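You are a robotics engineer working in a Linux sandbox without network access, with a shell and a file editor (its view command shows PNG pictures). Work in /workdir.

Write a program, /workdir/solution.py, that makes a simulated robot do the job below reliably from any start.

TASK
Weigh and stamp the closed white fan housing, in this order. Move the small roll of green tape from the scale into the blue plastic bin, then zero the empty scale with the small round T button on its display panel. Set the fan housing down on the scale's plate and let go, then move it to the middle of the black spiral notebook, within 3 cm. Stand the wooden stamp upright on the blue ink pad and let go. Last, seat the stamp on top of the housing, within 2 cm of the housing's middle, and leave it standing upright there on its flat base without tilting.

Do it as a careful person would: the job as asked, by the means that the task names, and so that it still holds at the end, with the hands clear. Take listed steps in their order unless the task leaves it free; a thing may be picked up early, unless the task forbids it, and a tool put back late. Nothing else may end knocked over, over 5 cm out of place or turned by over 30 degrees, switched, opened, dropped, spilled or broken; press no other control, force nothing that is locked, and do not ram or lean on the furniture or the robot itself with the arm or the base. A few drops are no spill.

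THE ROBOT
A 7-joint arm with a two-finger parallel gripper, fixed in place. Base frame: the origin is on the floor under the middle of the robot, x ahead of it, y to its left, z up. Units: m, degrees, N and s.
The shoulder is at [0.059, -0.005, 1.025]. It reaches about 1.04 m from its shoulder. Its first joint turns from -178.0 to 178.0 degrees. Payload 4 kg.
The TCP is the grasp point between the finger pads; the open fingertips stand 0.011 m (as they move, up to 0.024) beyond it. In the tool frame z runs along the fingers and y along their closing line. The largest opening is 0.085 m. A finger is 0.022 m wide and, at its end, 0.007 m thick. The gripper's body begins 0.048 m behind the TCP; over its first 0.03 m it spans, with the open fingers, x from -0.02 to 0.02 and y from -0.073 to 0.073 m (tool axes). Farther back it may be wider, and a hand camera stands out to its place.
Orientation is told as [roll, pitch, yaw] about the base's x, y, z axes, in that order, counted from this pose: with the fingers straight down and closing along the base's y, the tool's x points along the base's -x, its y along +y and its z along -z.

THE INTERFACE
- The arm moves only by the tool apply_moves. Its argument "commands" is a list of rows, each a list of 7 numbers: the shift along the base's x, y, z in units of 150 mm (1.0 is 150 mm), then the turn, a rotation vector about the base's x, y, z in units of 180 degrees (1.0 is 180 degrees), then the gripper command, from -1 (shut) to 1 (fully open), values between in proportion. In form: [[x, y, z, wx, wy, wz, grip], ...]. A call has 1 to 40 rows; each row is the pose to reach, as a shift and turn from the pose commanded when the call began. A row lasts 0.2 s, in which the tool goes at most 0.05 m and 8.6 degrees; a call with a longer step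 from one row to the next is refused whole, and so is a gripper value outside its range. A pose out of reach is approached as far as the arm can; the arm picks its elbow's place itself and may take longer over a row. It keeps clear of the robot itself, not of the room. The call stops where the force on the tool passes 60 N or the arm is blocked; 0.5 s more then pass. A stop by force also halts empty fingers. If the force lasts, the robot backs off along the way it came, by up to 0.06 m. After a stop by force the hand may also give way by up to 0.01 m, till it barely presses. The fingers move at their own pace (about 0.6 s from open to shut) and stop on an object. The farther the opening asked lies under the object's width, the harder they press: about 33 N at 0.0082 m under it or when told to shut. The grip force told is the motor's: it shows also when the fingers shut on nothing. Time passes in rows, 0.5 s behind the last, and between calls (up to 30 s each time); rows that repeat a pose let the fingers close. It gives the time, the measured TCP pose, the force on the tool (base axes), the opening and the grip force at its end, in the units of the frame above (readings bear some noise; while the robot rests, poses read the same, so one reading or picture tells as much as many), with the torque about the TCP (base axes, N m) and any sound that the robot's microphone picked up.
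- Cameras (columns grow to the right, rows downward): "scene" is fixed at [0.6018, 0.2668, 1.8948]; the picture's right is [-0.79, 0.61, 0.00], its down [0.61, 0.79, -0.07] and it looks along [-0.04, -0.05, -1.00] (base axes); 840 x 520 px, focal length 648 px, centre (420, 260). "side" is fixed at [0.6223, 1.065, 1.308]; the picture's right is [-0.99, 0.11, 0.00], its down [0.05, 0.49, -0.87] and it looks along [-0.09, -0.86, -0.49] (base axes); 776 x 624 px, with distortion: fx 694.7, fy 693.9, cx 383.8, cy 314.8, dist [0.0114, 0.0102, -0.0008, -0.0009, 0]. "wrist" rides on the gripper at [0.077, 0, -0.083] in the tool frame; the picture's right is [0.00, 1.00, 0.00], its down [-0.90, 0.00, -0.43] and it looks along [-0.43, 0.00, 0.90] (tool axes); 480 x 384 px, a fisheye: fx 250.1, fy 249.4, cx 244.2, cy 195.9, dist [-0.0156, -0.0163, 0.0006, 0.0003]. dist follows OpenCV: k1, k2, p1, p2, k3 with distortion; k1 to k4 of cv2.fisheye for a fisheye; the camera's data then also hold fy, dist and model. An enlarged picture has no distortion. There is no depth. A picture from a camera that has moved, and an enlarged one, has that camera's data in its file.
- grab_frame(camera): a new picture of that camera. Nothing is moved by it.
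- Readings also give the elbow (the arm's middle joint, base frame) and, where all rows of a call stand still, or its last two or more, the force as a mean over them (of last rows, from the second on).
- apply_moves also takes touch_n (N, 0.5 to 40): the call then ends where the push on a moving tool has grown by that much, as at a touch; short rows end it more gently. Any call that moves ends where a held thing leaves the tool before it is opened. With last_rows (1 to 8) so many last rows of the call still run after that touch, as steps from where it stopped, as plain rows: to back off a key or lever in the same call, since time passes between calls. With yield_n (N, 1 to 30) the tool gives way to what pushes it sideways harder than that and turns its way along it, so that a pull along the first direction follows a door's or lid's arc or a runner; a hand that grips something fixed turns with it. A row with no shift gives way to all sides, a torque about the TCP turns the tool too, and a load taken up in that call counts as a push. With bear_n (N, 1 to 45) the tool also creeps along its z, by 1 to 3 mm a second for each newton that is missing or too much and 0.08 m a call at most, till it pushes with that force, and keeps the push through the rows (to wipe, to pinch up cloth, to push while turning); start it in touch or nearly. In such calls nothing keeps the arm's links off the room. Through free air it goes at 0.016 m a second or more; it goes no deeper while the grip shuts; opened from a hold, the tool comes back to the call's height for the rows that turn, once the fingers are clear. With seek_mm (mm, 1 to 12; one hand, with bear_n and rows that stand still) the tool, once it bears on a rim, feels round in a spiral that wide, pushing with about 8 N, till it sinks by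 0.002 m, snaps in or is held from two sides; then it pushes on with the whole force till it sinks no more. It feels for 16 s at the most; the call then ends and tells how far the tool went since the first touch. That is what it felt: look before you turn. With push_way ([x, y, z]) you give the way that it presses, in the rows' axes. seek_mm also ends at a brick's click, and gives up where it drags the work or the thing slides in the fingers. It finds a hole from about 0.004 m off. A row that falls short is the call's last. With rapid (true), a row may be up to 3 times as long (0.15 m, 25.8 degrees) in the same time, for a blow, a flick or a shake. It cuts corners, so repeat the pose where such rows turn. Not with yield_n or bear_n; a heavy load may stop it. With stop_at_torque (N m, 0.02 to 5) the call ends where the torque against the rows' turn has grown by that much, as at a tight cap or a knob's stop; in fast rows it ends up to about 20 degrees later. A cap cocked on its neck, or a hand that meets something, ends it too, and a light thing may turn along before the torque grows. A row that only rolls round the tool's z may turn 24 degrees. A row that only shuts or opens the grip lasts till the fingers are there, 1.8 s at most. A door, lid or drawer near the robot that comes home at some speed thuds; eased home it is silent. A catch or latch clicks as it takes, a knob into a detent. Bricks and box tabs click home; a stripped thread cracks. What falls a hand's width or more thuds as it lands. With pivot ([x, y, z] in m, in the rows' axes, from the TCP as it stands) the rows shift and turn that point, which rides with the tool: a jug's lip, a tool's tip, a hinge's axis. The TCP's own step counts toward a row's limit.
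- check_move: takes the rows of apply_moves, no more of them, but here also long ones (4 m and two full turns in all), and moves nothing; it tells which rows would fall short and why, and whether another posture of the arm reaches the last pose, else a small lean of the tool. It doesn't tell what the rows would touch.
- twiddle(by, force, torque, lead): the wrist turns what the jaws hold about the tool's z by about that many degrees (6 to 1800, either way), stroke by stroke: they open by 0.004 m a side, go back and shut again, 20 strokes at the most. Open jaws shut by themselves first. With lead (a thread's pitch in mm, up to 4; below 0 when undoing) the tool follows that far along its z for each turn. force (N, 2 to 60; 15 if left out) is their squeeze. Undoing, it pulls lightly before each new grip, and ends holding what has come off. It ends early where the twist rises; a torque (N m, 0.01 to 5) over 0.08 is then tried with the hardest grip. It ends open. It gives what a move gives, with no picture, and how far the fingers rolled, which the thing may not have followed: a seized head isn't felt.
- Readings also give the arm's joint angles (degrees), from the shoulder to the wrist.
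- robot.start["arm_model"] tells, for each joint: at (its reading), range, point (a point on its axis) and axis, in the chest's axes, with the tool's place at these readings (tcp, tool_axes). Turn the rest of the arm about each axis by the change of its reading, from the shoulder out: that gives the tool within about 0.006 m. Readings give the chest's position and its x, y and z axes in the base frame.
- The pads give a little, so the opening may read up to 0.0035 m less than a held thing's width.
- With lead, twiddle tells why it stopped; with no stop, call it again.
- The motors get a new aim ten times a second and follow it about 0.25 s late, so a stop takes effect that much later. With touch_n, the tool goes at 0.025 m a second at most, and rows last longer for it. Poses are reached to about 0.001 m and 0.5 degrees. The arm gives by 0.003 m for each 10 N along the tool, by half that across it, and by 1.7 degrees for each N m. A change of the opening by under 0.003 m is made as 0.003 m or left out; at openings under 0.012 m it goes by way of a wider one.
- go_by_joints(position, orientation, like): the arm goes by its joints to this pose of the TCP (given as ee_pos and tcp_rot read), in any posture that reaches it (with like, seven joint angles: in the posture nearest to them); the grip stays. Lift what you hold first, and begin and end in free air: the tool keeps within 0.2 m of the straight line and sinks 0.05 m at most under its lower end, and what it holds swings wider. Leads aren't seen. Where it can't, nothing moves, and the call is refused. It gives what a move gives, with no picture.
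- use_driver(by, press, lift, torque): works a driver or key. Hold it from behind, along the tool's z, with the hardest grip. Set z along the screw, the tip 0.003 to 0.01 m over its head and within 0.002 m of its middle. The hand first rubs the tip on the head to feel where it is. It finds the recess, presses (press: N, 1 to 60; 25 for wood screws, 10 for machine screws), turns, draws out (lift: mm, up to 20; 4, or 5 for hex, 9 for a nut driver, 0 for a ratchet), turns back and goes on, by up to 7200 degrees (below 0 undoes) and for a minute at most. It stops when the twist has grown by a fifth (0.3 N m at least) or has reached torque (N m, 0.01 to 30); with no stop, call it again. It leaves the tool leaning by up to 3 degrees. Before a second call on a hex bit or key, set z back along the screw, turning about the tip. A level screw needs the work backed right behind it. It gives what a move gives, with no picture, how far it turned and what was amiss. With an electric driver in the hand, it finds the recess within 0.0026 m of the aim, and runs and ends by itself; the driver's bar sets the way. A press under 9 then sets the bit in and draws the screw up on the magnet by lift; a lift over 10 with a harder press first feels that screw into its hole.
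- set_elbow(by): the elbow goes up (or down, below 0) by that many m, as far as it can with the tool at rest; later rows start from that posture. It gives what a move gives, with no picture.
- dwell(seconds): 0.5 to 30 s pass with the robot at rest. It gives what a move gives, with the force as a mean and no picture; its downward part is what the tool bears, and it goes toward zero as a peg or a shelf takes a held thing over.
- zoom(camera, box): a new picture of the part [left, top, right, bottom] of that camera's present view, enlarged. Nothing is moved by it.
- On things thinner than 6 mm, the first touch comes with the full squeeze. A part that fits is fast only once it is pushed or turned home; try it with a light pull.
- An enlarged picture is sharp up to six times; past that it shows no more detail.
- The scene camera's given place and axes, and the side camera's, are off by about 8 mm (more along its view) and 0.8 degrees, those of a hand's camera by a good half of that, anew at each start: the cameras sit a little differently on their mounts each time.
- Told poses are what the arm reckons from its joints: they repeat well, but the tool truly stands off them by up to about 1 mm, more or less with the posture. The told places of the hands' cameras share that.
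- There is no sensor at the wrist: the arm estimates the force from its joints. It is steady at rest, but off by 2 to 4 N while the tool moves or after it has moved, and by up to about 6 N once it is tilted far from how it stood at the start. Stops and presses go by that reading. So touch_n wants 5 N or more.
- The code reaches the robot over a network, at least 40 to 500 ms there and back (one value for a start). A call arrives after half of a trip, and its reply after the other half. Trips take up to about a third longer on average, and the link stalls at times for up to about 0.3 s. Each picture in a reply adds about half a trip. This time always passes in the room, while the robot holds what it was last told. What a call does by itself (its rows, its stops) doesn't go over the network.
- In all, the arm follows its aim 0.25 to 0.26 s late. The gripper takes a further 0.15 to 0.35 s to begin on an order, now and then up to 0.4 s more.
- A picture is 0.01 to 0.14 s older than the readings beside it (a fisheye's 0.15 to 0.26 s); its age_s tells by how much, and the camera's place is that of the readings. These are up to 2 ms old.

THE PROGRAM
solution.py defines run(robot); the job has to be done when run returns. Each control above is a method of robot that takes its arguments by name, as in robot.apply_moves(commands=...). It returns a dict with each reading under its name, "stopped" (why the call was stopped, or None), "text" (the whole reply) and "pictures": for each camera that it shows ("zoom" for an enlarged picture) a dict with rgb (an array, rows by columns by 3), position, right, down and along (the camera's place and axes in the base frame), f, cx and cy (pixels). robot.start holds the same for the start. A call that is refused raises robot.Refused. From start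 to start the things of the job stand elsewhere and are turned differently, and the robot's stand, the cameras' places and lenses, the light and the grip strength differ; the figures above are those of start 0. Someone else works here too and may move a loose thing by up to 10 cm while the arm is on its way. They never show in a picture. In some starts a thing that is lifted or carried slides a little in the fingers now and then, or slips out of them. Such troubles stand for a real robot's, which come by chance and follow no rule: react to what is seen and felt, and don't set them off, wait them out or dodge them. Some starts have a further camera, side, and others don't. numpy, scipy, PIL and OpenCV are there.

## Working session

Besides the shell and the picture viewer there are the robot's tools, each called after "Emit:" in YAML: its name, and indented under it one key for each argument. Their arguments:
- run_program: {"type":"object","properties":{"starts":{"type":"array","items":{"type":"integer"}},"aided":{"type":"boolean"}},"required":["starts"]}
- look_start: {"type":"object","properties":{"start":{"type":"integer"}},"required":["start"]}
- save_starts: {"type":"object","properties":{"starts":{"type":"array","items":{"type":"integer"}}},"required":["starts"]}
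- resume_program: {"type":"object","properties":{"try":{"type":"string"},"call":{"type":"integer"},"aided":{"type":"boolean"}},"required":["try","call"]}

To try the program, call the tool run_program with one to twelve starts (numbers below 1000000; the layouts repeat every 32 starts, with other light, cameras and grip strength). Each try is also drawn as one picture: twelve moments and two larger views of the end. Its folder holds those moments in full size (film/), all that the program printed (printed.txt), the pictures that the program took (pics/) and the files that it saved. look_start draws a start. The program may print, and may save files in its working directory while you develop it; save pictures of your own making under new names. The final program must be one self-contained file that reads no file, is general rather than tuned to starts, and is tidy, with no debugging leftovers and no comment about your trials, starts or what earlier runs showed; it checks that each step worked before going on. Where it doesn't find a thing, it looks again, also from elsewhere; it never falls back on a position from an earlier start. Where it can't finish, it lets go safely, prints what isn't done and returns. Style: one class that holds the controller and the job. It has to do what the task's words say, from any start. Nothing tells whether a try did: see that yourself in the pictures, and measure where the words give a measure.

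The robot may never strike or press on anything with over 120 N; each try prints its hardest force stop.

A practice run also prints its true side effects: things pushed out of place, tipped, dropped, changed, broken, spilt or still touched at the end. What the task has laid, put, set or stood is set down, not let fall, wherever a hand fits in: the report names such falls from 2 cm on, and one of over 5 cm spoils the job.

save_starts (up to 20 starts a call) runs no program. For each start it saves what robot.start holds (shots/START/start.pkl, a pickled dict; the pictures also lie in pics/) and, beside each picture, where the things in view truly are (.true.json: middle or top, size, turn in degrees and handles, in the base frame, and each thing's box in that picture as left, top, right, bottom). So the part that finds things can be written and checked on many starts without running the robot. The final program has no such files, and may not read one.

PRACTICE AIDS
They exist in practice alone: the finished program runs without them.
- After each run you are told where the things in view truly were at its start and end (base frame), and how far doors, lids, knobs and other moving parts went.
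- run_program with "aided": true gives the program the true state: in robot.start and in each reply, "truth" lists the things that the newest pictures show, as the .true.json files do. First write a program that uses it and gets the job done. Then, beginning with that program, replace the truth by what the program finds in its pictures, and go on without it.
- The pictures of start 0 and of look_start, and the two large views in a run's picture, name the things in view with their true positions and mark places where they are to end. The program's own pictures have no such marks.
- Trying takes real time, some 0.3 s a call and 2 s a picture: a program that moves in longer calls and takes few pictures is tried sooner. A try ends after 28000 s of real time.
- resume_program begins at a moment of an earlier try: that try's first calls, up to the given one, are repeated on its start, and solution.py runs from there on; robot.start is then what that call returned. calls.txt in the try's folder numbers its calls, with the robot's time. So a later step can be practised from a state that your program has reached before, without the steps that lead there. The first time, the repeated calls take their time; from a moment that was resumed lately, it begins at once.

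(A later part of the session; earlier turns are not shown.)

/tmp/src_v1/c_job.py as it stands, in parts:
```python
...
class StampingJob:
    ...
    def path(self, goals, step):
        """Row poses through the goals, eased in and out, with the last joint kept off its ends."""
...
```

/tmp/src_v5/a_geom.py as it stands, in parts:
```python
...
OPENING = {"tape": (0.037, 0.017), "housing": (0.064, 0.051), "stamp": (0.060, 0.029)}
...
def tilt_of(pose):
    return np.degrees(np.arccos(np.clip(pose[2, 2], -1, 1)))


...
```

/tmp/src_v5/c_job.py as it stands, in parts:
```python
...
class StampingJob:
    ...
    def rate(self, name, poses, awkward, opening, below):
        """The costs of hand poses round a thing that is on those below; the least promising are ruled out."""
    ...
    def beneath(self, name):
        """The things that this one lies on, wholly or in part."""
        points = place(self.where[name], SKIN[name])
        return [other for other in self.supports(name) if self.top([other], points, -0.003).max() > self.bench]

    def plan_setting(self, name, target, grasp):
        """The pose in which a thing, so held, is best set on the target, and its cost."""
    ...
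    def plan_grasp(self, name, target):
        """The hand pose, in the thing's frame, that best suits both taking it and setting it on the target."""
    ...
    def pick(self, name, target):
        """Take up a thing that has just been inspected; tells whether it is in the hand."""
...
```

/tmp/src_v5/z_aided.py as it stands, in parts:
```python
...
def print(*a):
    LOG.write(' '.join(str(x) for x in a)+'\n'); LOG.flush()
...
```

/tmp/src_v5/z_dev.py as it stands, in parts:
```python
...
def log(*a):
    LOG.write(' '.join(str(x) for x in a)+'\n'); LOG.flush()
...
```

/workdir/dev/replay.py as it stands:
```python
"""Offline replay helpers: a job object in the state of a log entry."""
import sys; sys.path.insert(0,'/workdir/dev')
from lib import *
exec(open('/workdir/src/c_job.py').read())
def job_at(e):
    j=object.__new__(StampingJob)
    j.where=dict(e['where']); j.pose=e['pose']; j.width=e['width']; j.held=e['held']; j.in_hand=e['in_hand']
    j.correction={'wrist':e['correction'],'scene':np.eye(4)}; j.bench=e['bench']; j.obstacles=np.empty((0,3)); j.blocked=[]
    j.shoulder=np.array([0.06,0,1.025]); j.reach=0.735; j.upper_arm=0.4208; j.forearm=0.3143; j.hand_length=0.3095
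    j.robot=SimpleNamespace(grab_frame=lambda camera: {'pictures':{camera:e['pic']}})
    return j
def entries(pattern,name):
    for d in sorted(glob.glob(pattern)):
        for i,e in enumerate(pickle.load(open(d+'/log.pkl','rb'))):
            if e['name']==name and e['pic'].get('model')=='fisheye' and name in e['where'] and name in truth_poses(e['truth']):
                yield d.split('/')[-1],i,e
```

Emit:
run_program:
  starts: [160,161,162,165,166,169]
  aided: true

```text
start 160: the program ran to its end; ended at 102 s after 39 calls; force stops 0; side effects: none; picture: runs/025_start160/film.png
truly, at the start (base frame, m): insulating tape middle [0.798, 0.0, 0.787], turned -90.0 degrees; parts bin middle [0.701, 0.192, 0.793], turned 96.0 degrees; bench scale tare button middle [0.694, -0.055, 0.779], slid to -0.0 (shut 0.0, open 0.002); closed fan housing middle [0.694, 0.421, 0.773], turned -90.0 degrees; bench scale pan top [0.798, 0.0, 0.778], turned -90.0 degrees; log book middle [0.456, 0.521, 0.766], turned 179.0 degrees; rubber stamp middle [0.459, 0.186, 0.798], turned -90.0 degrees; ink pad top [0.528, 0.003, 0.774], turned -76.0 degrees
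truly, at the end (base frame, m): insulating tape middle [0.728, 0.113, 0.791], turned -173.0 degrees; parts bin middle [0.701, 0.193, 0.793], turned 96.0 degrees; bench scale tare button middle [0.694, -0.055, 0.779], slid to -0.0 (shut 0.0, open 0.002); closed fan housing middle [0.694, 0.421, 0.773], turned -90.0 degrees; bench scale pan top [0.798, 0.0, 0.778], turned -90.0 degrees; log book middle [0.456, 0.521, 0.766], turned 179.0 degrees; rubber stamp middle [0.459, 0.186, 0.798], turned -90.0 degrees; ink pad top [0.528, 0.003, 0.774], turned -76.0 degrees
truly, parts that move: bench scale tare button slides from 0 (shut) to 2 (open) mm: -0 at the start, -0 to -0 on the way, -0 at the end; packing carton left flap turns from 0 (shut) to 130 (open) degrees: 100 at the start, 100 to 100 on the way, 100 at the end; speed dial turns from -50 (shut) to 50 (open) degrees: 0 at the start, 0 to 0 on the way, 0 at the end; stop button slides from 0 (shut) to 4 (open) mm: -0 at the start, -0 to -0 on the way, -0 at the end; start button slides from 0 (shut) to 4 (open) mm: -0 at the start, -0 to -0 on the way, -0 at the end; main switch turns from 0 (shut) to 90 (open) degrees: 0 at the start, 0 to 0 on the way, 0 at the end; packing carton front flap turns from 0 (shut) to 130 (open) degrees: 105 at the start, 105 to 105 on the way, 105 at the end; fan wheel turns from 0 (shut) to 360 (open) degrees: 0 at the start, 0 to 0 on the way, 0 at the end
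The tape slipped out of the fingers.
Stopped: the tape was not found. Not done: move the tape into the bin; zero the scale; weigh the housing; move the housing to the notebook; stand the stamp on the ink pad; seat the stamp on the housing.

start 161: the program ran to its end; ended at 508 s after 203 calls; force stops 0; side effects: none; picture: runs/025_start161/film.png
truly, at the start (base frame, m): insulating tape middle [0.748, 0.0, 0.787], turned -90.0 degrees; parts bin middle [0.629, 0.225, 0.793], turned 88.0 degrees; bench scale tare button middle [0.644, -0.055, 0.779], slid to -0.0 (shut 0.0, open 0.002); closed fan housing middle [0.687, 0.407, 0.773], turned -90.0 degrees; bench scale pan top [0.748, 0.0, 0.778], turned -90.0 degrees; log book middle [0.449, 0.497, 0.766], turned -113.0 degrees; rubber stamp middle [0.432, 0.15, 0.798], turned -90.0 degrees; ink pad top [0.504, -0.034, 0.774], turned 99.0 degrees; ink pad middle [0.468, -0.039, 0.768], turned 99.0 degrees; bench scale middle [0.73, 0.0, 0.769], turned -90.0 degrees; packing carton front flap middle [0.783, -0.33, 0.896], turned to 105.0 degrees (shut 0.0, open 130.0)
truly, at the end (base frame, m): insulating tape middle [0.62, 0.226, 0.773], turned -65.0 degrees; parts bin middle [0.629, 0.225, 0.793], turned 88.0 degrees; bench scale tare button middle [0.644, -0.055, 0.779], slid to -0.0 (shut 0.0, open 0.002); closed fan housing middle [0.447, 0.496, 0.786], turned 172.0 degrees; bench scale pan top [0.748, 0.0, 0.778], turned -90.0 degrees; log book middle [0.449, 0.497, 0.766], turned -113.0 degrees; rubber stamp middle [0.439, 0.495, 0.837], turned -8.0 degrees; ink pad top [0.504, -0.034, 0.774], turned 99.0 degrees; fan wheel middle [0.377, 0.501, 0.785], turned to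 0.9 degrees (shut 0.0, open 360.0); lot card middle [0.45, 0.75, 0.761], turned -90.0 degrees; battery lead middle [0.672, 0.612, 0.762]; green-ringed battery plug middle [0.727, 0.578, 0.762], turned -53.0 degrees; battery lead middle [0.657, 0.703, 0.762]; green-ringed battery middle [0.785, 0.63, 0.769], turned -177.0 degrees; battery lead middle [0.661, 0.799, 0.762]
truly, parts that move: bench scale tare button slides from 0 (shut) to 2 (open) mm: -0 at the start, -0 to 2 on the way, -0 at the end; packing carton front flap turns from 0 (shut) to 130 (open) degrees: 105 at the start, 105 to 105 on the way, 105 at the end; packing carton left flap turns from 0 (shut) to 130 (open) degrees: 100 at the start, 100 to 100 on the way, 100 at the end; emergency stop slides from 0 (shut) to 5 (open) mm: 0 at the start, 0 to 0 on the way, 0 at the end; reset button slides from 0 (shut) to 4 (open) mm: -0 at the start, -0 to -0 on the way, -0 at the end; speed dial turns from -50 (shut) to 50 (open) degrees: 0 at the start, 0 to 0 on the way, 0 at the end; stop button slides from 0 (shut) to 4 (open) mm: -0 at the start, -0 to -0 on the way, -0 at the end; start button slides from 0 (shut) to 4 (open) mm: -0 at the start, -0 to -0 on the way, -0 at the end
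The tape slipped out of the fingers.
The stamp slipped out of the fingers.
The stamp slipped out of the fingers.
The job is done.

start 162: the program ran to its end; ended at 441 s after 174 calls; force stops 0; side effects: none; picture: runs/025_start162/film.png
truly, at the start (base frame, m): insulating tape middle [0.529, 0.458, 0.787], turned -45.0 degrees; parts bin middle [0.404, 0.646, 0.793], turned 61.0 degrees; bench scale tare button middle [0.494, 0.346, 0.779], slid to -0.0 (shut 0.0, open 0.002); closed fan housing middle [0.142, 0.707, 0.773], turned -45.0 degrees; bench scale pan top [0.529, 0.458, 0.778], turned -45.0 degrees; log book middle [0.012, 0.527, 0.766], turned 36.0 degrees; rubber stamp middle [0.208, 0.428, 0.798], turned -45.0 degrees; ink pad top [0.255, 0.213, 0.774], turned -38.0 degrees; packing carton front flap middle [0.787, 0.25, 0.896], turned to 105.0 degrees (shut 0.0, open 130.0); packing carton left flap middle [0.772, 0.416, 0.893], turned to 100.0 degrees (shut 0.0, open 130.0); ink pad middle [0.277, 0.242, 0.768], turned -38.0 degrees; bench scale middle [0.516, 0.446, 0.769], turned -45.0 degrees
truly, at the end (base frame, m): insulating tape middle [0.397, 0.652, 0.773], turned -84.0 degrees; parts bin middle [0.405, 0.648, 0.793], turned 60.0 degrees; bench scale tare button middle [0.494, 0.346, 0.779], slid to -0.0 (shut 0.0, open 0.002); closed fan housing middle [0.013, 0.528, 0.786], turned -54.0 degrees; bench scale pan top [0.529, 0.458, 0.778], turned -45.0 degrees; log book middle [0.012, 0.527, 0.766], turned 36.0 degrees; rubber stamp middle [0.02, 0.525, 0.837], turned -54.0 degrees; ink pad top [0.255, 0.213, 0.774], turned -38.0 degrees; fan wheel middle [0.059, 0.475, 0.785], turned to 0.2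 degrees (shut 0.0, open 360.0); battery lead middle [0.042, 0.837, 0.762]; ink pad middle [0.277, 0.242, 0.768], turned -38.0 degrees; lot card middle [-0.212, 0.778, 0.761], turned -45.0 degrees; green-ringed battery plug middle [0.105, 0.852, 0.762], turned -8.0 degrees; white-ringed battery plug middle [-0.002, 0.889, 0.762], turned 65.0 degrees; battery lead middle [-0.033, 0.891, 0.762]
truly, parts that move: bench scale tare button slides from 0 (shut) to 2 (open) mm: -0 at the start, -0 to 2 on the way, -0 at the end; packing carton front flap turns from 0 (shut) to 130 (open) degrees: 105 at the start, 105 to 105 on the way, 105 at the end; packing carton left flap turns from 0 (shut) to 130 (open) degrees: 100 at the start, 100 to 100 on the way, 100 at the end; speed dial turns from -50 (shut) to 50 (open) degrees: 0 at the start, 0 to 0 on the way, 0 at the end; reset button slides from 0 (shut) to 4 (open) mm: -0 at the start, -0 to -0 on the way, -0 at the end; emergency stop slides from 0 (shut) to 5 (open) mm: 0 at the start, 0 to 0 on the way, 0 at the end; stop button slides from 0 (shut) to 4 (open) mm: -0 at the start, -0 to -0 on the way, -0 at the end; start button slides from 0 (shut) to 4 (open) mm: -0 at the start, -0 to -0 on the way, -0 at the end
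The tape slipped out of the fingers.
The stamp slipped out of the fingers.
The stamp slipped out of the fingers.
The job is done.

start 165: the program ran to its end; ended at 478 s after 200 calls; force stops 0; side effects: none; picture: runs/025_start165/film.png
truly, at the start (base frame, m): insulating tape middle [0.698, 0.0, 0.787], turned -90.0 degrees; parts bin middle [0.595, 0.3, 0.793], turned -56.0 degrees; bench scale tare button middle [0.594, -0.055, 0.779], slid to -0.0 (shut 0.0, open 0.002); closed fan housing middle [0.432, 0.327, 0.773], turned -90.0 degrees; bench scale pan top [0.698, 0.0, 0.778], turned -90.0 degrees; log book middle [0.398, 0.544, 0.766], turned 75.0 degrees; rubber stamp middle [0.324, 0.147, 0.798], turned -90.0 degrees; ink pad top [0.468, -0.046, 0.774], turned 6.0 degrees; fan wheel middle [0.437, 0.258, 0.772], turned to -0.0 degrees (shut 0.0, open 360.0)
truly, at the end (base frame, m): insulating tape middle [0.604, 0.306, 0.773], turned -97.0 degrees; parts bin middle [0.595, 0.3, 0.793], turned -56.0 degrees; bench scale tare button middle [0.594, -0.055, 0.779], slid to -0.0 (shut 0.0, open 0.002); closed fan housing middle [0.398, 0.547, 0.786], turned -180.0 degrees; bench scale pan top [0.698, 0.0, 0.778], turned -90.0 degrees; log book middle [0.398, 0.544, 0.766], turned 75.0 degrees; rubber stamp middle [0.39, 0.545, 0.837], turned 0.0 degrees; ink pad top [0.468, -0.046, 0.774], turned 6.0 degrees; fan wheel middle [0.328, 0.542, 0.785], turned to 0.9 degrees (shut 0.0, open 360.0); lot card middle [0.4, 0.75, 0.761], turned -90.0 degrees; battery lead middle [0.622, 0.612, 0.762]; battery lead middle [0.607, 0.702, 0.762]; white-ringed battery plug middle [0.627, 0.68, 0.762], turned 20.0 degrees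; green-ringed battery plug middle [0.677, 0.578, 0.762], turned -53.0 degrees; battery lead middle [0.611, 0.799, 0.762]; green-ringed battery middle [0.735, 0.63, 0.769], turned -177.0 degrees
truly, parts that move: bench scale tare button slides from 0 (shut) to 2 (open) mm: -0 at the start, -0 to 2 on the way, -0 at the end; fan wheel turns from 0 (shut) to 360 (open) degrees: -0 at the start, -0.1 to 0.9 on the way, 0.9 at the end; speed dial turns from -50 (shut) to 50 (open) degrees: 0 at the start, 0 to 0 on the way, 0 at the end; packing carton left flap turns from 0 (shut) to 130 (open) degrees: 100 at the start, 100 to 100 on the way, 100 at the end; stop button slides from 0 (shut) to 4 (open) mm: -0 at the start, -0 to -0 on the way, -0 at the end; start button slides from 0 (shut) to 4 (open) mm: -0 at the start, -0 to -0 on the way, -0 at the end; main switch turns from 0 (shut) to 90 (open) degrees: 0 at the start, 0 to 0 on the way, 0 at the end; packing carton front flap turns from 0 (shut) to 130 (open) degrees: 105 at the start, 105 to 105 on the way, 105 at the end
The tape slipped out of the fingers.
The stamp slipped out of the fingers.
The stamp slipped out of the fingers.
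The job is done.

start 166: the program ran to its end; ended at 578 s after 266 calls; force stops 0; side effects: none; picture: runs/025_start166/film.png
truly, at the start (base frame, m): insulating tape middle [0.748, 0.0, 0.787], turned -90.0 degrees; parts bin middle [0.812, 0.197, 0.793], turned -1.0 degrees; bench scale tare button middle [0.644, -0.055, 0.779], slid to -0.0 (shut 0.0, open 0.002); closed fan housing middle [0.629, 0.405, 0.773], turned -90.0 degrees; bench scale pan top [0.748, 0.0, 0.778], turned -90.0 degrees; log book middle [0.431, 0.584, 0.766], turned 99.0 degrees; rubber stamp middle [0.419, 0.153, 0.798], turned -90.0 degrees; ink pad top [0.475, -0.095, 0.774], turned 40.0 degrees; ink pad middle [0.452, -0.067, 0.768], turned 40.0 degrees; packing carton front flap middle [0.783, -0.33, 0.896], turned to 105.0 degrees (shut 0.0, open 130.0)
truly, at the end (base frame, m): insulating tape middle [0.802, 0.204, 0.773], turned -127.0 degrees; parts bin middle [0.812, 0.197, 0.793], turned -1.0 degrees; bench scale tare button middle [0.644, -0.055, 0.779], slid to -0.0 (shut 0.0, open 0.002); closed fan housing middle [0.431, 0.587, 0.786], turned -170.0 degrees; bench scale pan top [0.748, 0.0, 0.778], turned -90.0 degrees; log book middle [0.431, 0.584, 0.766], turned 99.0 degrees; rubber stamp middle [0.426, 0.583, 0.837], turned -171.0 degrees; ink pad top [0.476, -0.098, 0.774], turned 40.0 degrees; fan wheel middle [0.363, 0.57, 0.785], turned to 5.0 degrees (shut 0.0, open 360.0); lot card middle [0.45, 0.75, 0.761], turned -90.0 degrees; battery lead middle [0.672, 0.612, 0.762]; battery lead middle [0.657, 0.702, 0.762]; white-ringed battery plug middle [0.677, 0.68, 0.762], turned 20.0 degrees; green-ringed battery plug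 middle [0.727, 0.578, 0.762], turned -53.0 degrees; battery lead middle [0.661, 0.799, 0.762]; green-ringed battery middle [0.785, 0.63, 0.769], turned -177.0 degrees
truly, parts that move: bench scale tare button slides from 0 (shut) to 2 (open) mm: -0 at the start, -0 to 2 on the way, -0 at the end; packing carton front flap turns from 0 (shut) to 130 (open) degrees: 105 at the start, 105 to 105 on the way, 105 at the end; speed dial turns from -50 (shut) to 50 (open) degrees: 0 at the start, 0 to 0 on the way, 0 at the end; emergency stop slides from 0 (shut) to 5 (open) mm: 0 at the start, 0 to 0 on the way, 0 at the end; packing carton left flap turns from 0 (shut) to 130 (open) degrees: 100 at the start, 100 to 100 on the way, 100 at the end; stop button slides from 0 (shut) to 4 (open) mm: -0 at the start, -0 to -0 on the way, -0 at the end; start button slides from 0 (shut) to 4 (open) mm: -0 at the start, -0 to -0 on the way, -0 at the end; main switch turns from 0 (shut) to 90 (open) degrees: 0 at the start, 0 to 0 on the way, 0 at the end
The tape slipped out of the fingers.
The housing slipped out of the fingers.
The stamp slipped out of the fingers.
The stamp slipped out of the fingers.
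The job is done.

start 169: the program ran to its end; ended at 387 s after 162 calls; force stops 0; side effects: stamp tipped; stamp was dropped, not set down; picture: runs/025_start169/film.png
truly, at the start (base frame, m): insulating tape middle [0.748, 0.05, 0.787], turned -90.0 degrees; parts bin middle [0.79, 0.308, 0.793], turned 99.0 degrees; bench scale tare button middle [0.644, -0.005, 0.779], slid to -0.0 (shut 0.0, open 0.002); closed fan housing middle [0.615, 0.518, 0.773], turned -90.0 degrees; bench scale pan top [0.748, 0.05, 0.778], turned -90.0 degrees; log book middle [0.438, 0.631, 0.766], turned -92.0 degrees; rubber stamp middle [0.618, 0.201, 0.798], turned -90.0 degrees; ink pad top [0.522, 0.118, 0.774], turned 58.0 degrees; ink pad middle [0.491, 0.137, 0.768], turned 58.0 degrees; bench scale middle [0.73, 0.05, 0.769], turned -90.0 degrees
truly, at the end (base frame, m): insulating tape middle [0.793, 0.319, 0.773], turned 56.0 degrees; parts bin middle [0.792, 0.308, 0.793], turned 98.0 degrees; bench scale tare button middle [0.644, -0.005, 0.779], slid to -0.0 (shut 0.0, open 0.002); closed fan housing middle [0.439, 0.631, 0.786], turned -152.0 degrees; bench scale pan top [0.748, 0.05, 0.778], turned -90.0 degrees; log book middle [0.438, 0.631, 0.766], turned -92.0 degrees; rubber stamp middle [0.543, 0.549, 0.782], turned 27.0 degrees; ink pad top [0.522, 0.118, 0.774], turned 58.0 degrees; ink pad middle [0.491, 0.137, 0.768], turned 58.0 degrees; fan wheel middle [0.38, 0.594, 0.785], turned to 3.3 degrees (shut 0.0, open 360.0)
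truly, parts that move: bench scale tare button slides from 0 (shut) to 2 (open) mm: -0 at the start, -0 to 2 on the way, -0 at the end; packing carton front flap turns from 0 (shut) to 130 (open) degrees: 105 at the start, 105 to 105 on the way, 105 at the end; packing carton left flap turns from 0 (shut) to 130 (open) degrees: 100 at the start, 100 to 100 on the way, 100 at the end; emergency stop slides from 0 (shut) to 5 (open) mm: 0 at the start, 0 to 0 on the way, 0 at the end; speed dial turns from -50 (shut) to 50 (open) degrees: 0 at the start, 0 to 0 on the way, 0 at the end; stop button slides from 0 (shut) to 4 (open) mm: -0 at the start, -0 to -0 on the way, -0 at the end; start button slides from 0 (shut) to 4 (open) mm: -0 at the start, -0 to -0 on the way, -0 at the end; main switch turns from 0 (shut) to 90 (open) degrees: 0 at the start, 0 to 0 on the way, 0 at the end
The tape slipped out of the fingers.
The stamp slipped out of the fingers.
The stamp slipped out of the fingers.
Stopped: the arm could not get through (stopped in row 8: the arm was blocked (hand on something outside); the commanded pose is now the measured one). Not done: seat the stamp on the housing.
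```

```bash
cd /workdir; for d in runs/0*; do [ -f $d/dev.txt ] && ! grep -q DROP $d/dev.txt && grep -H slipped $d/printed.txt; done; ls -d runs/0*/dev.txt | xargs grep -L DROP | wc -l; grep -h -A1 "^DROP" runs/025*/dev.txt | cut -c1-200; echo; awk '/^DROP stamp/{c++} c>=2' runs/025_start169/dev.txt | cut -c1-260 | head -60
```

```text
runs/008_start0/printed.txt:The stamp slipped out of the fingers.
runs/008_start26/printed.txt:The housing slipped out of the fingers.
runs/008_start26/printed.txt:The housing slipped out of the fingers.
runs/009_start10/printed.txt:The housing slipped out of the fingers.
runs/010_start17/printed.txt:The housing slipped out of the fingers.
runs/016_start26/printed.txt:The housing slipped out of the fingers.
runs/017_start102/printed.txt:The stamp slipped out of the fingers.
runs/017_start102/printed.txt:The stamp slipped out of the fingers.
runs/017_start104/printed.txt:The housing slipped out of the fingers.
runs/021_start130/printed.txt:The housing slipped out of the fingers.
runs/021_start134/printed.txt:The housing slipped out of the fingers.
runs/021_start135/printed.txt:The housing slipped out of the fingers.
runs/021_start135/printed.txt:The stamp slipped out of the fingers.
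runs/023_start143/printed.txt:The housing slipped out of the fingers.
runs/024_start150/printed.txt:The housing slipped out of the fingers.
102
DROP tape at [0.755 0.103 0.849] height 0.091 tilt 0
LANDED [('insulating tape', [0.728, 0.113, 0.791], 90, -173.0)]
--
DROP tape at [0.654 0.056 0.826] height 0.066 tilt 0
LANDED [('insulating tape', [0.661, 0.034, 0.787], 0, -84.0)]
--
DROP stamp at [0.501 0.028 0.805] height 0.045 tilt 0
LANDED [('rubber stamp', [0.489, 0.094, 0.775], 89, -141.0)]
--
DROP stamp at [0.495 0.042 0.805] height 0.045 tilt 0
LANDED [('rubber stamp', [0.442, 0.096, 0.775], 89, 171.0)]
--
DROP tape at [0.37  0.561 0.85 ] height 0.091 tilt 0
LANDED [('insulating tape', [0.332, 0.573, 0.769], 0, -82.0)]
--
DROP stamp at [0.265 0.344 0.804] height 0.045 tilt 0
LANDED [('rubber stamp', [0.257, 0.355, 0.798], 0, -104.0)]
--
DROP stamp at [0.036 0.52  0.829] height 0.07 tilt 0
LANDED [('rubber stamp', [0.039, 0.519, 0.837], 0, -70.0)]
--
DROP tape at [0.672 0.089 0.814] height 0.054 tilt 0
LANDED [('insulating tape', [0.68, 0.063, 0.787], 0, -80.0)]
--
DROP stamp at [0.43  0.05  0.806] height 0.046 tilt 0
LANDED [('rubber stamp', [0.436, 0.118, 0.782], 107, 104.0)]
--
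DROP stamp at [0.431 0.369 0.82 ] height 0.06 tilt 0
LANDED [('rubber stamp', [0.465, 0.406, 0.782], 107, -107.0)]
--
DROP tape at [0.662 0.082 0.816] height 0.056 tilt 2
LANDED [('insulating tape', [0.68, 0.081, 0.787], 0, -88.0)]
--
DROP stamp at [ 0.467 -0.054  0.805] height 0.045 tilt 0
LANDED [('rubber stamp', [0.425, 0.012, 0.778], 98, -116.0)]
--
DROP stamp at [ 0.477 -0.007  0.805] height 0.045 tilt 0
LANDED [('rubber stamp', [0.475, 0.015, 0.779], 99, -1.0)]
--
DROP tape at [0.551 0.285 0.84 ] height 0.079 tilt 8
LANDED [('insulating tape', [0.586, 0.301, 0.769], 0, -42.0)]
--
DROP stamp at [0.591 0.177 0.806] height 0.045 tilt 0
LANDED [('rubber stamp', [0.612, 0.197, 0.798], 0, -94.0)]
--
DROP stamp at [0.473 0.53  0.825] height 0.064 tilt 0
LANDED [('rubber stamp', [0.543, 0.549, 0.782], 107, 27.0)]

DROP stamp at [0.473 0.53  0.825] height 0.064 tilt 0
LANDED [('rubber stamp', [0.543, 0.549, 0.782], 107, 27.0)]
put stamp PUTFAIL
  #141 t=329.7 n=9  ee=[0.4146, 0.5907, 0.9354] err=[-0.1  0.   0.4] w=0.0853 F=[-0.3, -0.1, 0.8] j=[60, 56, 2, 38, -2, 82, 1]  
find housing pic53 [1.86 1.86 1.86 1.86 0.78 0.77 0.46 0.52 0.37 0.38 0.28 0.59 1.86] 1.0s at [0.4399 0.6326 0.7751] yaw -152 tilt 0 d=0.3 ERR [0.9 1.6 1.6] truetilt 0
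find bin pic54 [1.78 1.12 1.02 1.78] 0.3s at [0.7991 0.3101 0.7607] yaw 99 tilt 0 d=0.0 ERR [5.1 1.5 0.7] truetilt 0
  #144 t=333.3 n=6  ee=[0.4296, 0.5465, 0.9333] err=[-0.2 -0.6 -0.1] w=0.0853 F=[0.5, 0.1, 0.1] j=[58, 50, 4, 50, -4, 75, 2]  
find stamp pic55 [ 0.62 -0.03  0.62  0.38  0.65  0.66  0.94  0.94  0.76  0.76  0.69  0.8
  0.85  0.63  0.66  0.59  0.62  0.57  1.73  1.7   1.03  0.22  1.03  0.89
  1.21  1.39  0.99  0.92  0.99  0.47  0.01] 0.9s at [0.5109 0.5329 0.7927] yaw 27 tilt 107 d=194.6 ERR [ 0.7  0.6 -0.7] truetilt 107
BRING stamp pad
  #146 t=338.3 n=16  ee=[0.4905, 0.1104, 0.9211] err=[0.3 0.1 0.4] w=0.0853 F=[0.1, -0.1, 0.6] j=[26, 26, 16, 98, -8, 57, 8]  
find pad pic56 [1.7  1.12 1.57 1.7 ] 0.5s at [0.5239 0.119  0.7607] yaw 59 tilt 0 d=0.2 ERR [1.9 1.  0.7] truetilt 0
find bin pic57 [1.78 1.08 1.02 1.78] 0.3s at [0.799  0.3101 0.7607] yaw 99 tilt 0 d=0.0 ERR [5.1 1.5 0.7] truetilt 0
  #149 t=343.1 n=14  ee=[0.488, 0.5067, 0.9526] err=[-0.3  0.5 -0.1] w=0.0853 F=[-0.2, -1.6, 0.3] j=[51, 56, 6, 33, -4, 92, 2]  
find stamp pic58 [ 1.04 -0.19  0.64  0.23  0.72  0.5   0.91  0.89  0.69  0.68  0.57  0.17
  0.87  0.85  0.93  0.75  0.89  0.78  1.7   1.69  1.14  0.82  0.95  0.87
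  1.29  1.56  0.91  0.9   0.53  1.01  1.69] 0.9s at [0.5114 0.5335 0.7922] yaw 27 tilt 107 d=0.9 ERR [ 1.1  1.3 -1.2] truetilt 107
obstacles stamp 0
grasp stamp [0.    0.008 0.069] head 90 lean [-75.  -0.] 0.0s
  #153 t=352.8 n=34  ee=[0.5251, 0.4663, 0.8953] err=[ 35.7  12.4 129.4] w=0.0605 F=[-1.5, 0.9, 2.2] j=[15, 106, -122, 16, 34, 104, 173] STOP stopped in row 4: the arm was blocked (forearm on something outside); the commanded pose i 
  #154 t=355.2 n=9  ee=[0.5271, 0.4646, 1.0395] err=[ 2.  -1.7 -1.2] w=0.0605 F=[-1.0, 0.6, 1.0] j=[11, 98, -124, 28, 30, 97, 158]  
  #155 t=364.0 JOINTS ee=[0.3581, 0.2963, 1.0612] j=[42, 16, -3, 85, 1, 79, 0] 
  #157 t=372.7 n=36  ee=[0.5331, 0.465, 0.8939] err=[ 43.7  11.1 128. ] w=0.0605 F=[-1.7, 0.9, 1.7] j=[15, 97, -40, 16, 134, -106, 6] STOP stopped in row 8: the arm was blocked (hand on something outside); the commanded pose is n 
  #158 t=375.1 n=9  ee=[0.5336, 0.4637, 1.0402] err=[ 0.5 -1.3 -0.5] w=0.0605 F=[-1.5, 0.8, 2.4] j=[11, 82, -42, 28, 132, -101, -1]  
  #159 t=386.8 JOINTS ee=[0.3599, 0.2939, 1.0605] j=[44, 15, -1, 86, 0, 79, 0] 
CRASH standing down Traceback (most recent call last):
  File "solution.py", line 1297, in work
    steps[task]()
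    ~~~~~~~~~~~^^
  File "solution.py", line 1276, in stamp_housing
    self.bring("stamp", "housing")
    ~~~~~~~~~~^^^^^^^^^^^^^^^^^^^^
  File "solution.py", line 1377, in bring
    log('BRING',n,t); super().bring(n,t)
                      ~~~~~~~~~~~~~^^^^^
  File "solution.py", line 1238, in bring
    self.bring(name, "pad")
    ~~~~~~~~~~^^^^^^^^^^^^^
  File "solution.py", line 1377, in bring
    log('BRING',n,t); super().bring(n,t)
                      ~~~~~~~~~~~~~^^^^^
  File "solution.py", line 1239, in bring
    elif self.pick(name, target) and self.put(name, target) and self.confirm(name, target):
         ~~~~~~~~~^^^^^^^^^^^^^^
  File "solution.py", line 1379, in pick
    r=super().pick(n,t); log('pick',n,r or 'PICKFAIL'); return r
  File "solution.py", line 1132, in pick
    if not self.travel(backed(before @ grasp, 0.075)):
           ~~~~~~~~~~~^^^^^^^^^^^^^^^^^^^^^^^^^^^^^^^
  File "solution.py", line 830, in travel
    raise RuntimeError(f"the arm could not get through ({hindered})")
RuntimeError: the arm could not get through (stopped in row 8: the arm was blocked (hand on something outside); the commanded pose is now the measured one)
```

View /workdir/runs/025_start169/film.png

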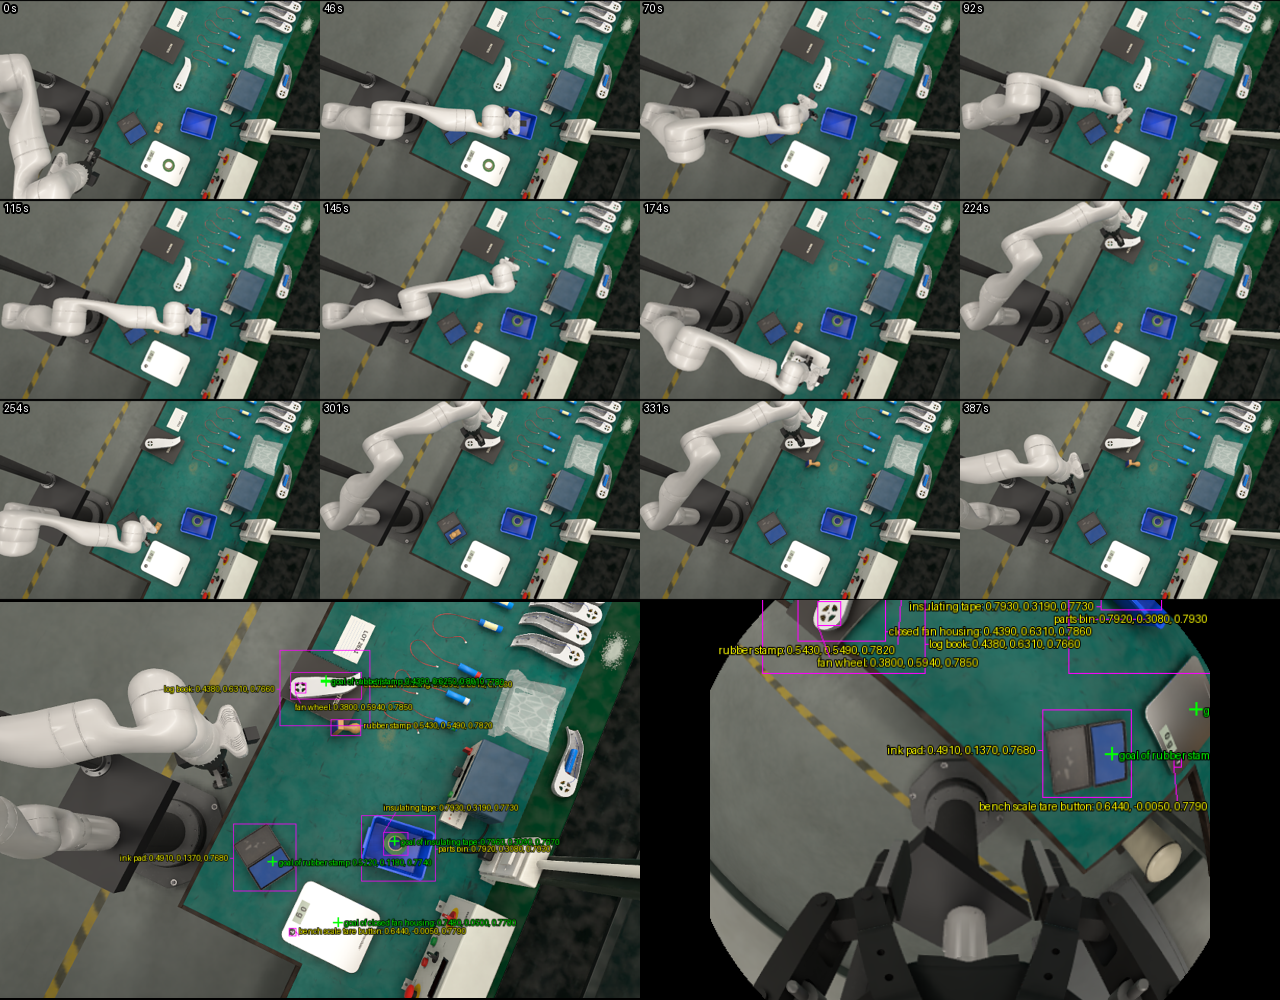

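```bash
cd /workdir && cat dev/fallen.py | head -40; cat > dev/costs.py <<'E'
"""Cost of the chosen plan at every logged pick."""
import sys; sys.path.insert(0,'/workdir/dev')
import replay; from replay import *
from multiprocessing import Pool
import re
cv2.setNumThreads(1)
def one(d):
    L=pickle.load(open(d+'/log.pkl','rb')); out=[]; target=None; pic=0
    for line in open(d+'/dev.txt'):
        if line.startswith('BRING'): target=line.split()[2]
        if line.startswith('grasp'):
            name=line.split()[1]; 
            k=[i for i,e in enumerate(L) if 'obstacles' in e][len(out)]
            e=L[k]; j=job_at(e); j.obstacles=e['obstacles']
            if name=='stamp' and tilt_of(j.where[name])>45: target='pad'
            g=j.plan_grasp(name,target)
            if isinstance(g,tuple): g=g[0]
            if g is None: out.append((9e9,0,name,target,d[5:],k,round(tilt_of(j.where[name])))); continue
            a=j.rate(name,(j.where[name]@g)[None],np.zeros(1),OPENING[name][0],j.beneath(name))[0]; b=j.plan_setting(name,target,g)[1]
            out.append((round(float(a),1),round(float(b),1),name,target,d[5:],k,round(tilt_of(j.where[name]))))
    return out
with Pool(2) as P: R=sum(P.map(one,[d for p in sys.argv[1:] for d in sorted(glob.glob(p))],1),[])
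for n in ('tape','housing','stamp'):
    r=sorted([x for x in R if x[2]==n and x[6]<45],key=lambda x:-x[0]-x[1]); print(n,len(r),'median',np.median([x[0]+x[1] for x in r])); [print('  ',x) for x in r[:6]]
print('fallen'); [print('  ',x) for x in R if x[6]>=45]
E
time python dev/costs.py 'runs/02[345]*' 'runs/019*' 'runs/020*'
```

```text
"""Replay the looks at things that lie tilted."""
import sys; sys.path.insert(0,'/workdir/dev')
import replay; from replay import *
from multiprocessing import Pool
cv2.setNumThreads(1)
_l=likeness; SC=[]
def lk(v,m,mod,p):
    SC.append((_l(v,m,mod,p),tilt_of(p))); return SC[-1][0]
replay.likeness=lk
def one(a):
    name,d,i,e=a; T,tilt=truth_poses(e['truth'])[name]; mid=(0,0,SIZE[name][2]/2); c=place(T,mid)
    j=job_at(e); v=j.view('wrist'); SC.clear()
    if np.linalg.norm(j.where[name][:2,3]-c[:2])>0.13: return None
    j.where[name]=frame((*j.where[name][:2,3],j.bench))
    ok=j.look(name,v); p=j.where[name]; best=sorted(SC)[::-1][:3]
    s=f"{d[4:]}:{i} {name} true {tilt} "+(f"tilt {tilt_of(p):.0f} err {np.round((place(p,mid)-c)*1000).astype(int)}" if ok else 'NOTFOUND')+' '+' '.join(f'{a:.2f}@{b:.0f}' for a,b in best)
    return s
E=[]; seen={}
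for name in ('stamp','housing','tape'):
  for pat in sys.argv[1:]:
    for d,i,e in entries(pat,name):
        t=truth_poses(e['truth'])[name]
        k=(d,name,t[1],tuple(np.round(t[0][:2,3],2)))
        if 3<t[1]<170 and not e['held'] and seen.get(k,0)<2: E.append((name,d,i,e)); seen[k]=seen.get(k,0)+1
with Pool(2) as P:
    for r in P.map(one,E,2):
        if r: print(r)multiprocessing.pool.RemoteTraceback: 
"""
Traceback (most recent call last):
  File "/workdir/dev/costs.py", line 8, in one
    L=pickle.load(open(d+'/log.pkl','rb')); out=[]; target=None; pic=0
                  ~~~~^^^^^^^^^^^^^^^^^^^
FileNotFoundError: [Errno 2] No such file or directory: 'runs/019_start119/log.pkl'
"""

The above exception was the direct cause of the following exception:

Traceback (most recent call last):
  File "/workdir/dev/costs.py", line 22, in <module>
    with Pool(2) as P: R=sum(P.map(one,[d for p in sys.argv[1:] for d in sorted(glob.glob(p))],1),[])
                             ~~~~~^^^^^^^^^^^^^^^^^^^^^^^^^^^^^^^^^^^^^^^^^^^^^^^^^^^^^^^^^^^^^^^
FileNotFoundError: [Errno 2] No such file or directory: 'runs/019_start119/log.pkl'

real	0m48.052s
user	1m21.154s
sys	0m12.360s
```

```bash
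cd /workdir && sed -i "s/for d in sorted(glob.glob(p))\]/for d in sorted(glob.glob(p)) if glob.glob(d+'\/log.pkl')]/" dev/costs.py && time python dev/costs.py 'runs/02[345]*' 'runs/019*' 'runs/020*'
```

```text
tape 47 median 0.3
   (2378.4, 0.2, 'tape', 'bin', '020_start126', 5, 0)
   (0.2, 6.7, 'tape', 'bin', '020_start123', 4, 0)
   (0.2, 6.6, 'tape', 'bin', '024_start155', 4, 0)
   (0.0, 4.6, 'tape', 'bin', '023_start146', 4, 0)
   (0.2, 3.9, 'tape', 'bin', '023_start148', 4, 0)
   (0.0, 3.5, 'tape', 'bin', '023_start140', 4, 0)
housing 91 median 0.0
   (17.9, 0.2, 'housing', 'scale', '023_start143', 16, 0)
   (3.5, 0.9, 'housing', 'scale', '020_start126', 20, 0)
   (2.7, 0.3, 'housing', 'notebook', '020_start126', 38, 0)
   (1.4, 0.7, 'housing', 'scale', '020_start123', 14, 0)
   (1.2, 0.7, 'housing', 'scale', '024_start155', 14, 0)
   (1.0, 0.8, 'housing', 'scale', '020_start126', 15, 0)
stamp 80 median 0.1
   (0.2, 0.3, 'stamp', 'pad', '020_start118', 46, 0)
   (0.1, 0.3, 'stamp', 'pad', '023_start150', 29, 0)
   (0.1, 0.3, 'stamp', 'pad', '024_start150', 34, 0)
   (0.2, 0.2, 'stamp', 'pad', '025_start161', 71, 0)
   (0.1, 0.3, 'stamp', 'pad', '025_start162', 39, 0)
   (0.1, 0.3, 'stamp', 'pad', '020_start118', 40, 0)
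fallen
   (3.1, 0.7, 'stamp', 'pad', '025_start161', 46, 91)
   (4.5, 0.5, 'stamp', 'pad', '025_start161', 64, 88)
   (3.4, 4.6, 'stamp', 'pad', '025_start165', 42, 107)
   (2628.0, 6.0, 'stamp', 'pad', '025_start165', 60, 107)
   (7322.2, 0.3, 'stamp', 'pad', '025_start166', 47, 98)
   (6395.8, 43.0, 'stamp', 'pad', '025_start166', 52, 96)
   (5946.4, 43.0, 'stamp', 'pad', '025_start166', 57, 96)
   (5333.0, 43.0, 'stamp', 'pad', '025_start166', 62, 96)
   (57.5, 8.4, 'stamp', 'pad', '025_start166', 67, 95)
   (4.4, 4.6, 'stamp', 'pad', '025_start166', 85, 97)
   (115950.7, 42.8, 'stamp', 'pad', '025_start169', 59, 107)
   (2.5, 3.2, 'stamp', 'pad', '020_start118', 66, 90)
   (10.6, 0.4, 'stamp', 'pad', '020_start119', 60, 90)
   (1.1, 2.6, 'stamp', 'pad', '020_start119', 78, 91)
   (3.1, 0.8, 'stamp', 'pad', '020_start119', 93, 90)
   (0.7, 6.1, 'stamp', 'pad', '020_start125', 52, 93)
   (21.6, 3.6, 'stamp', 'pad', '020_start125', 74, 105)
real	0m47.737s
user	1m19.501s
sys	0m12.968s
```

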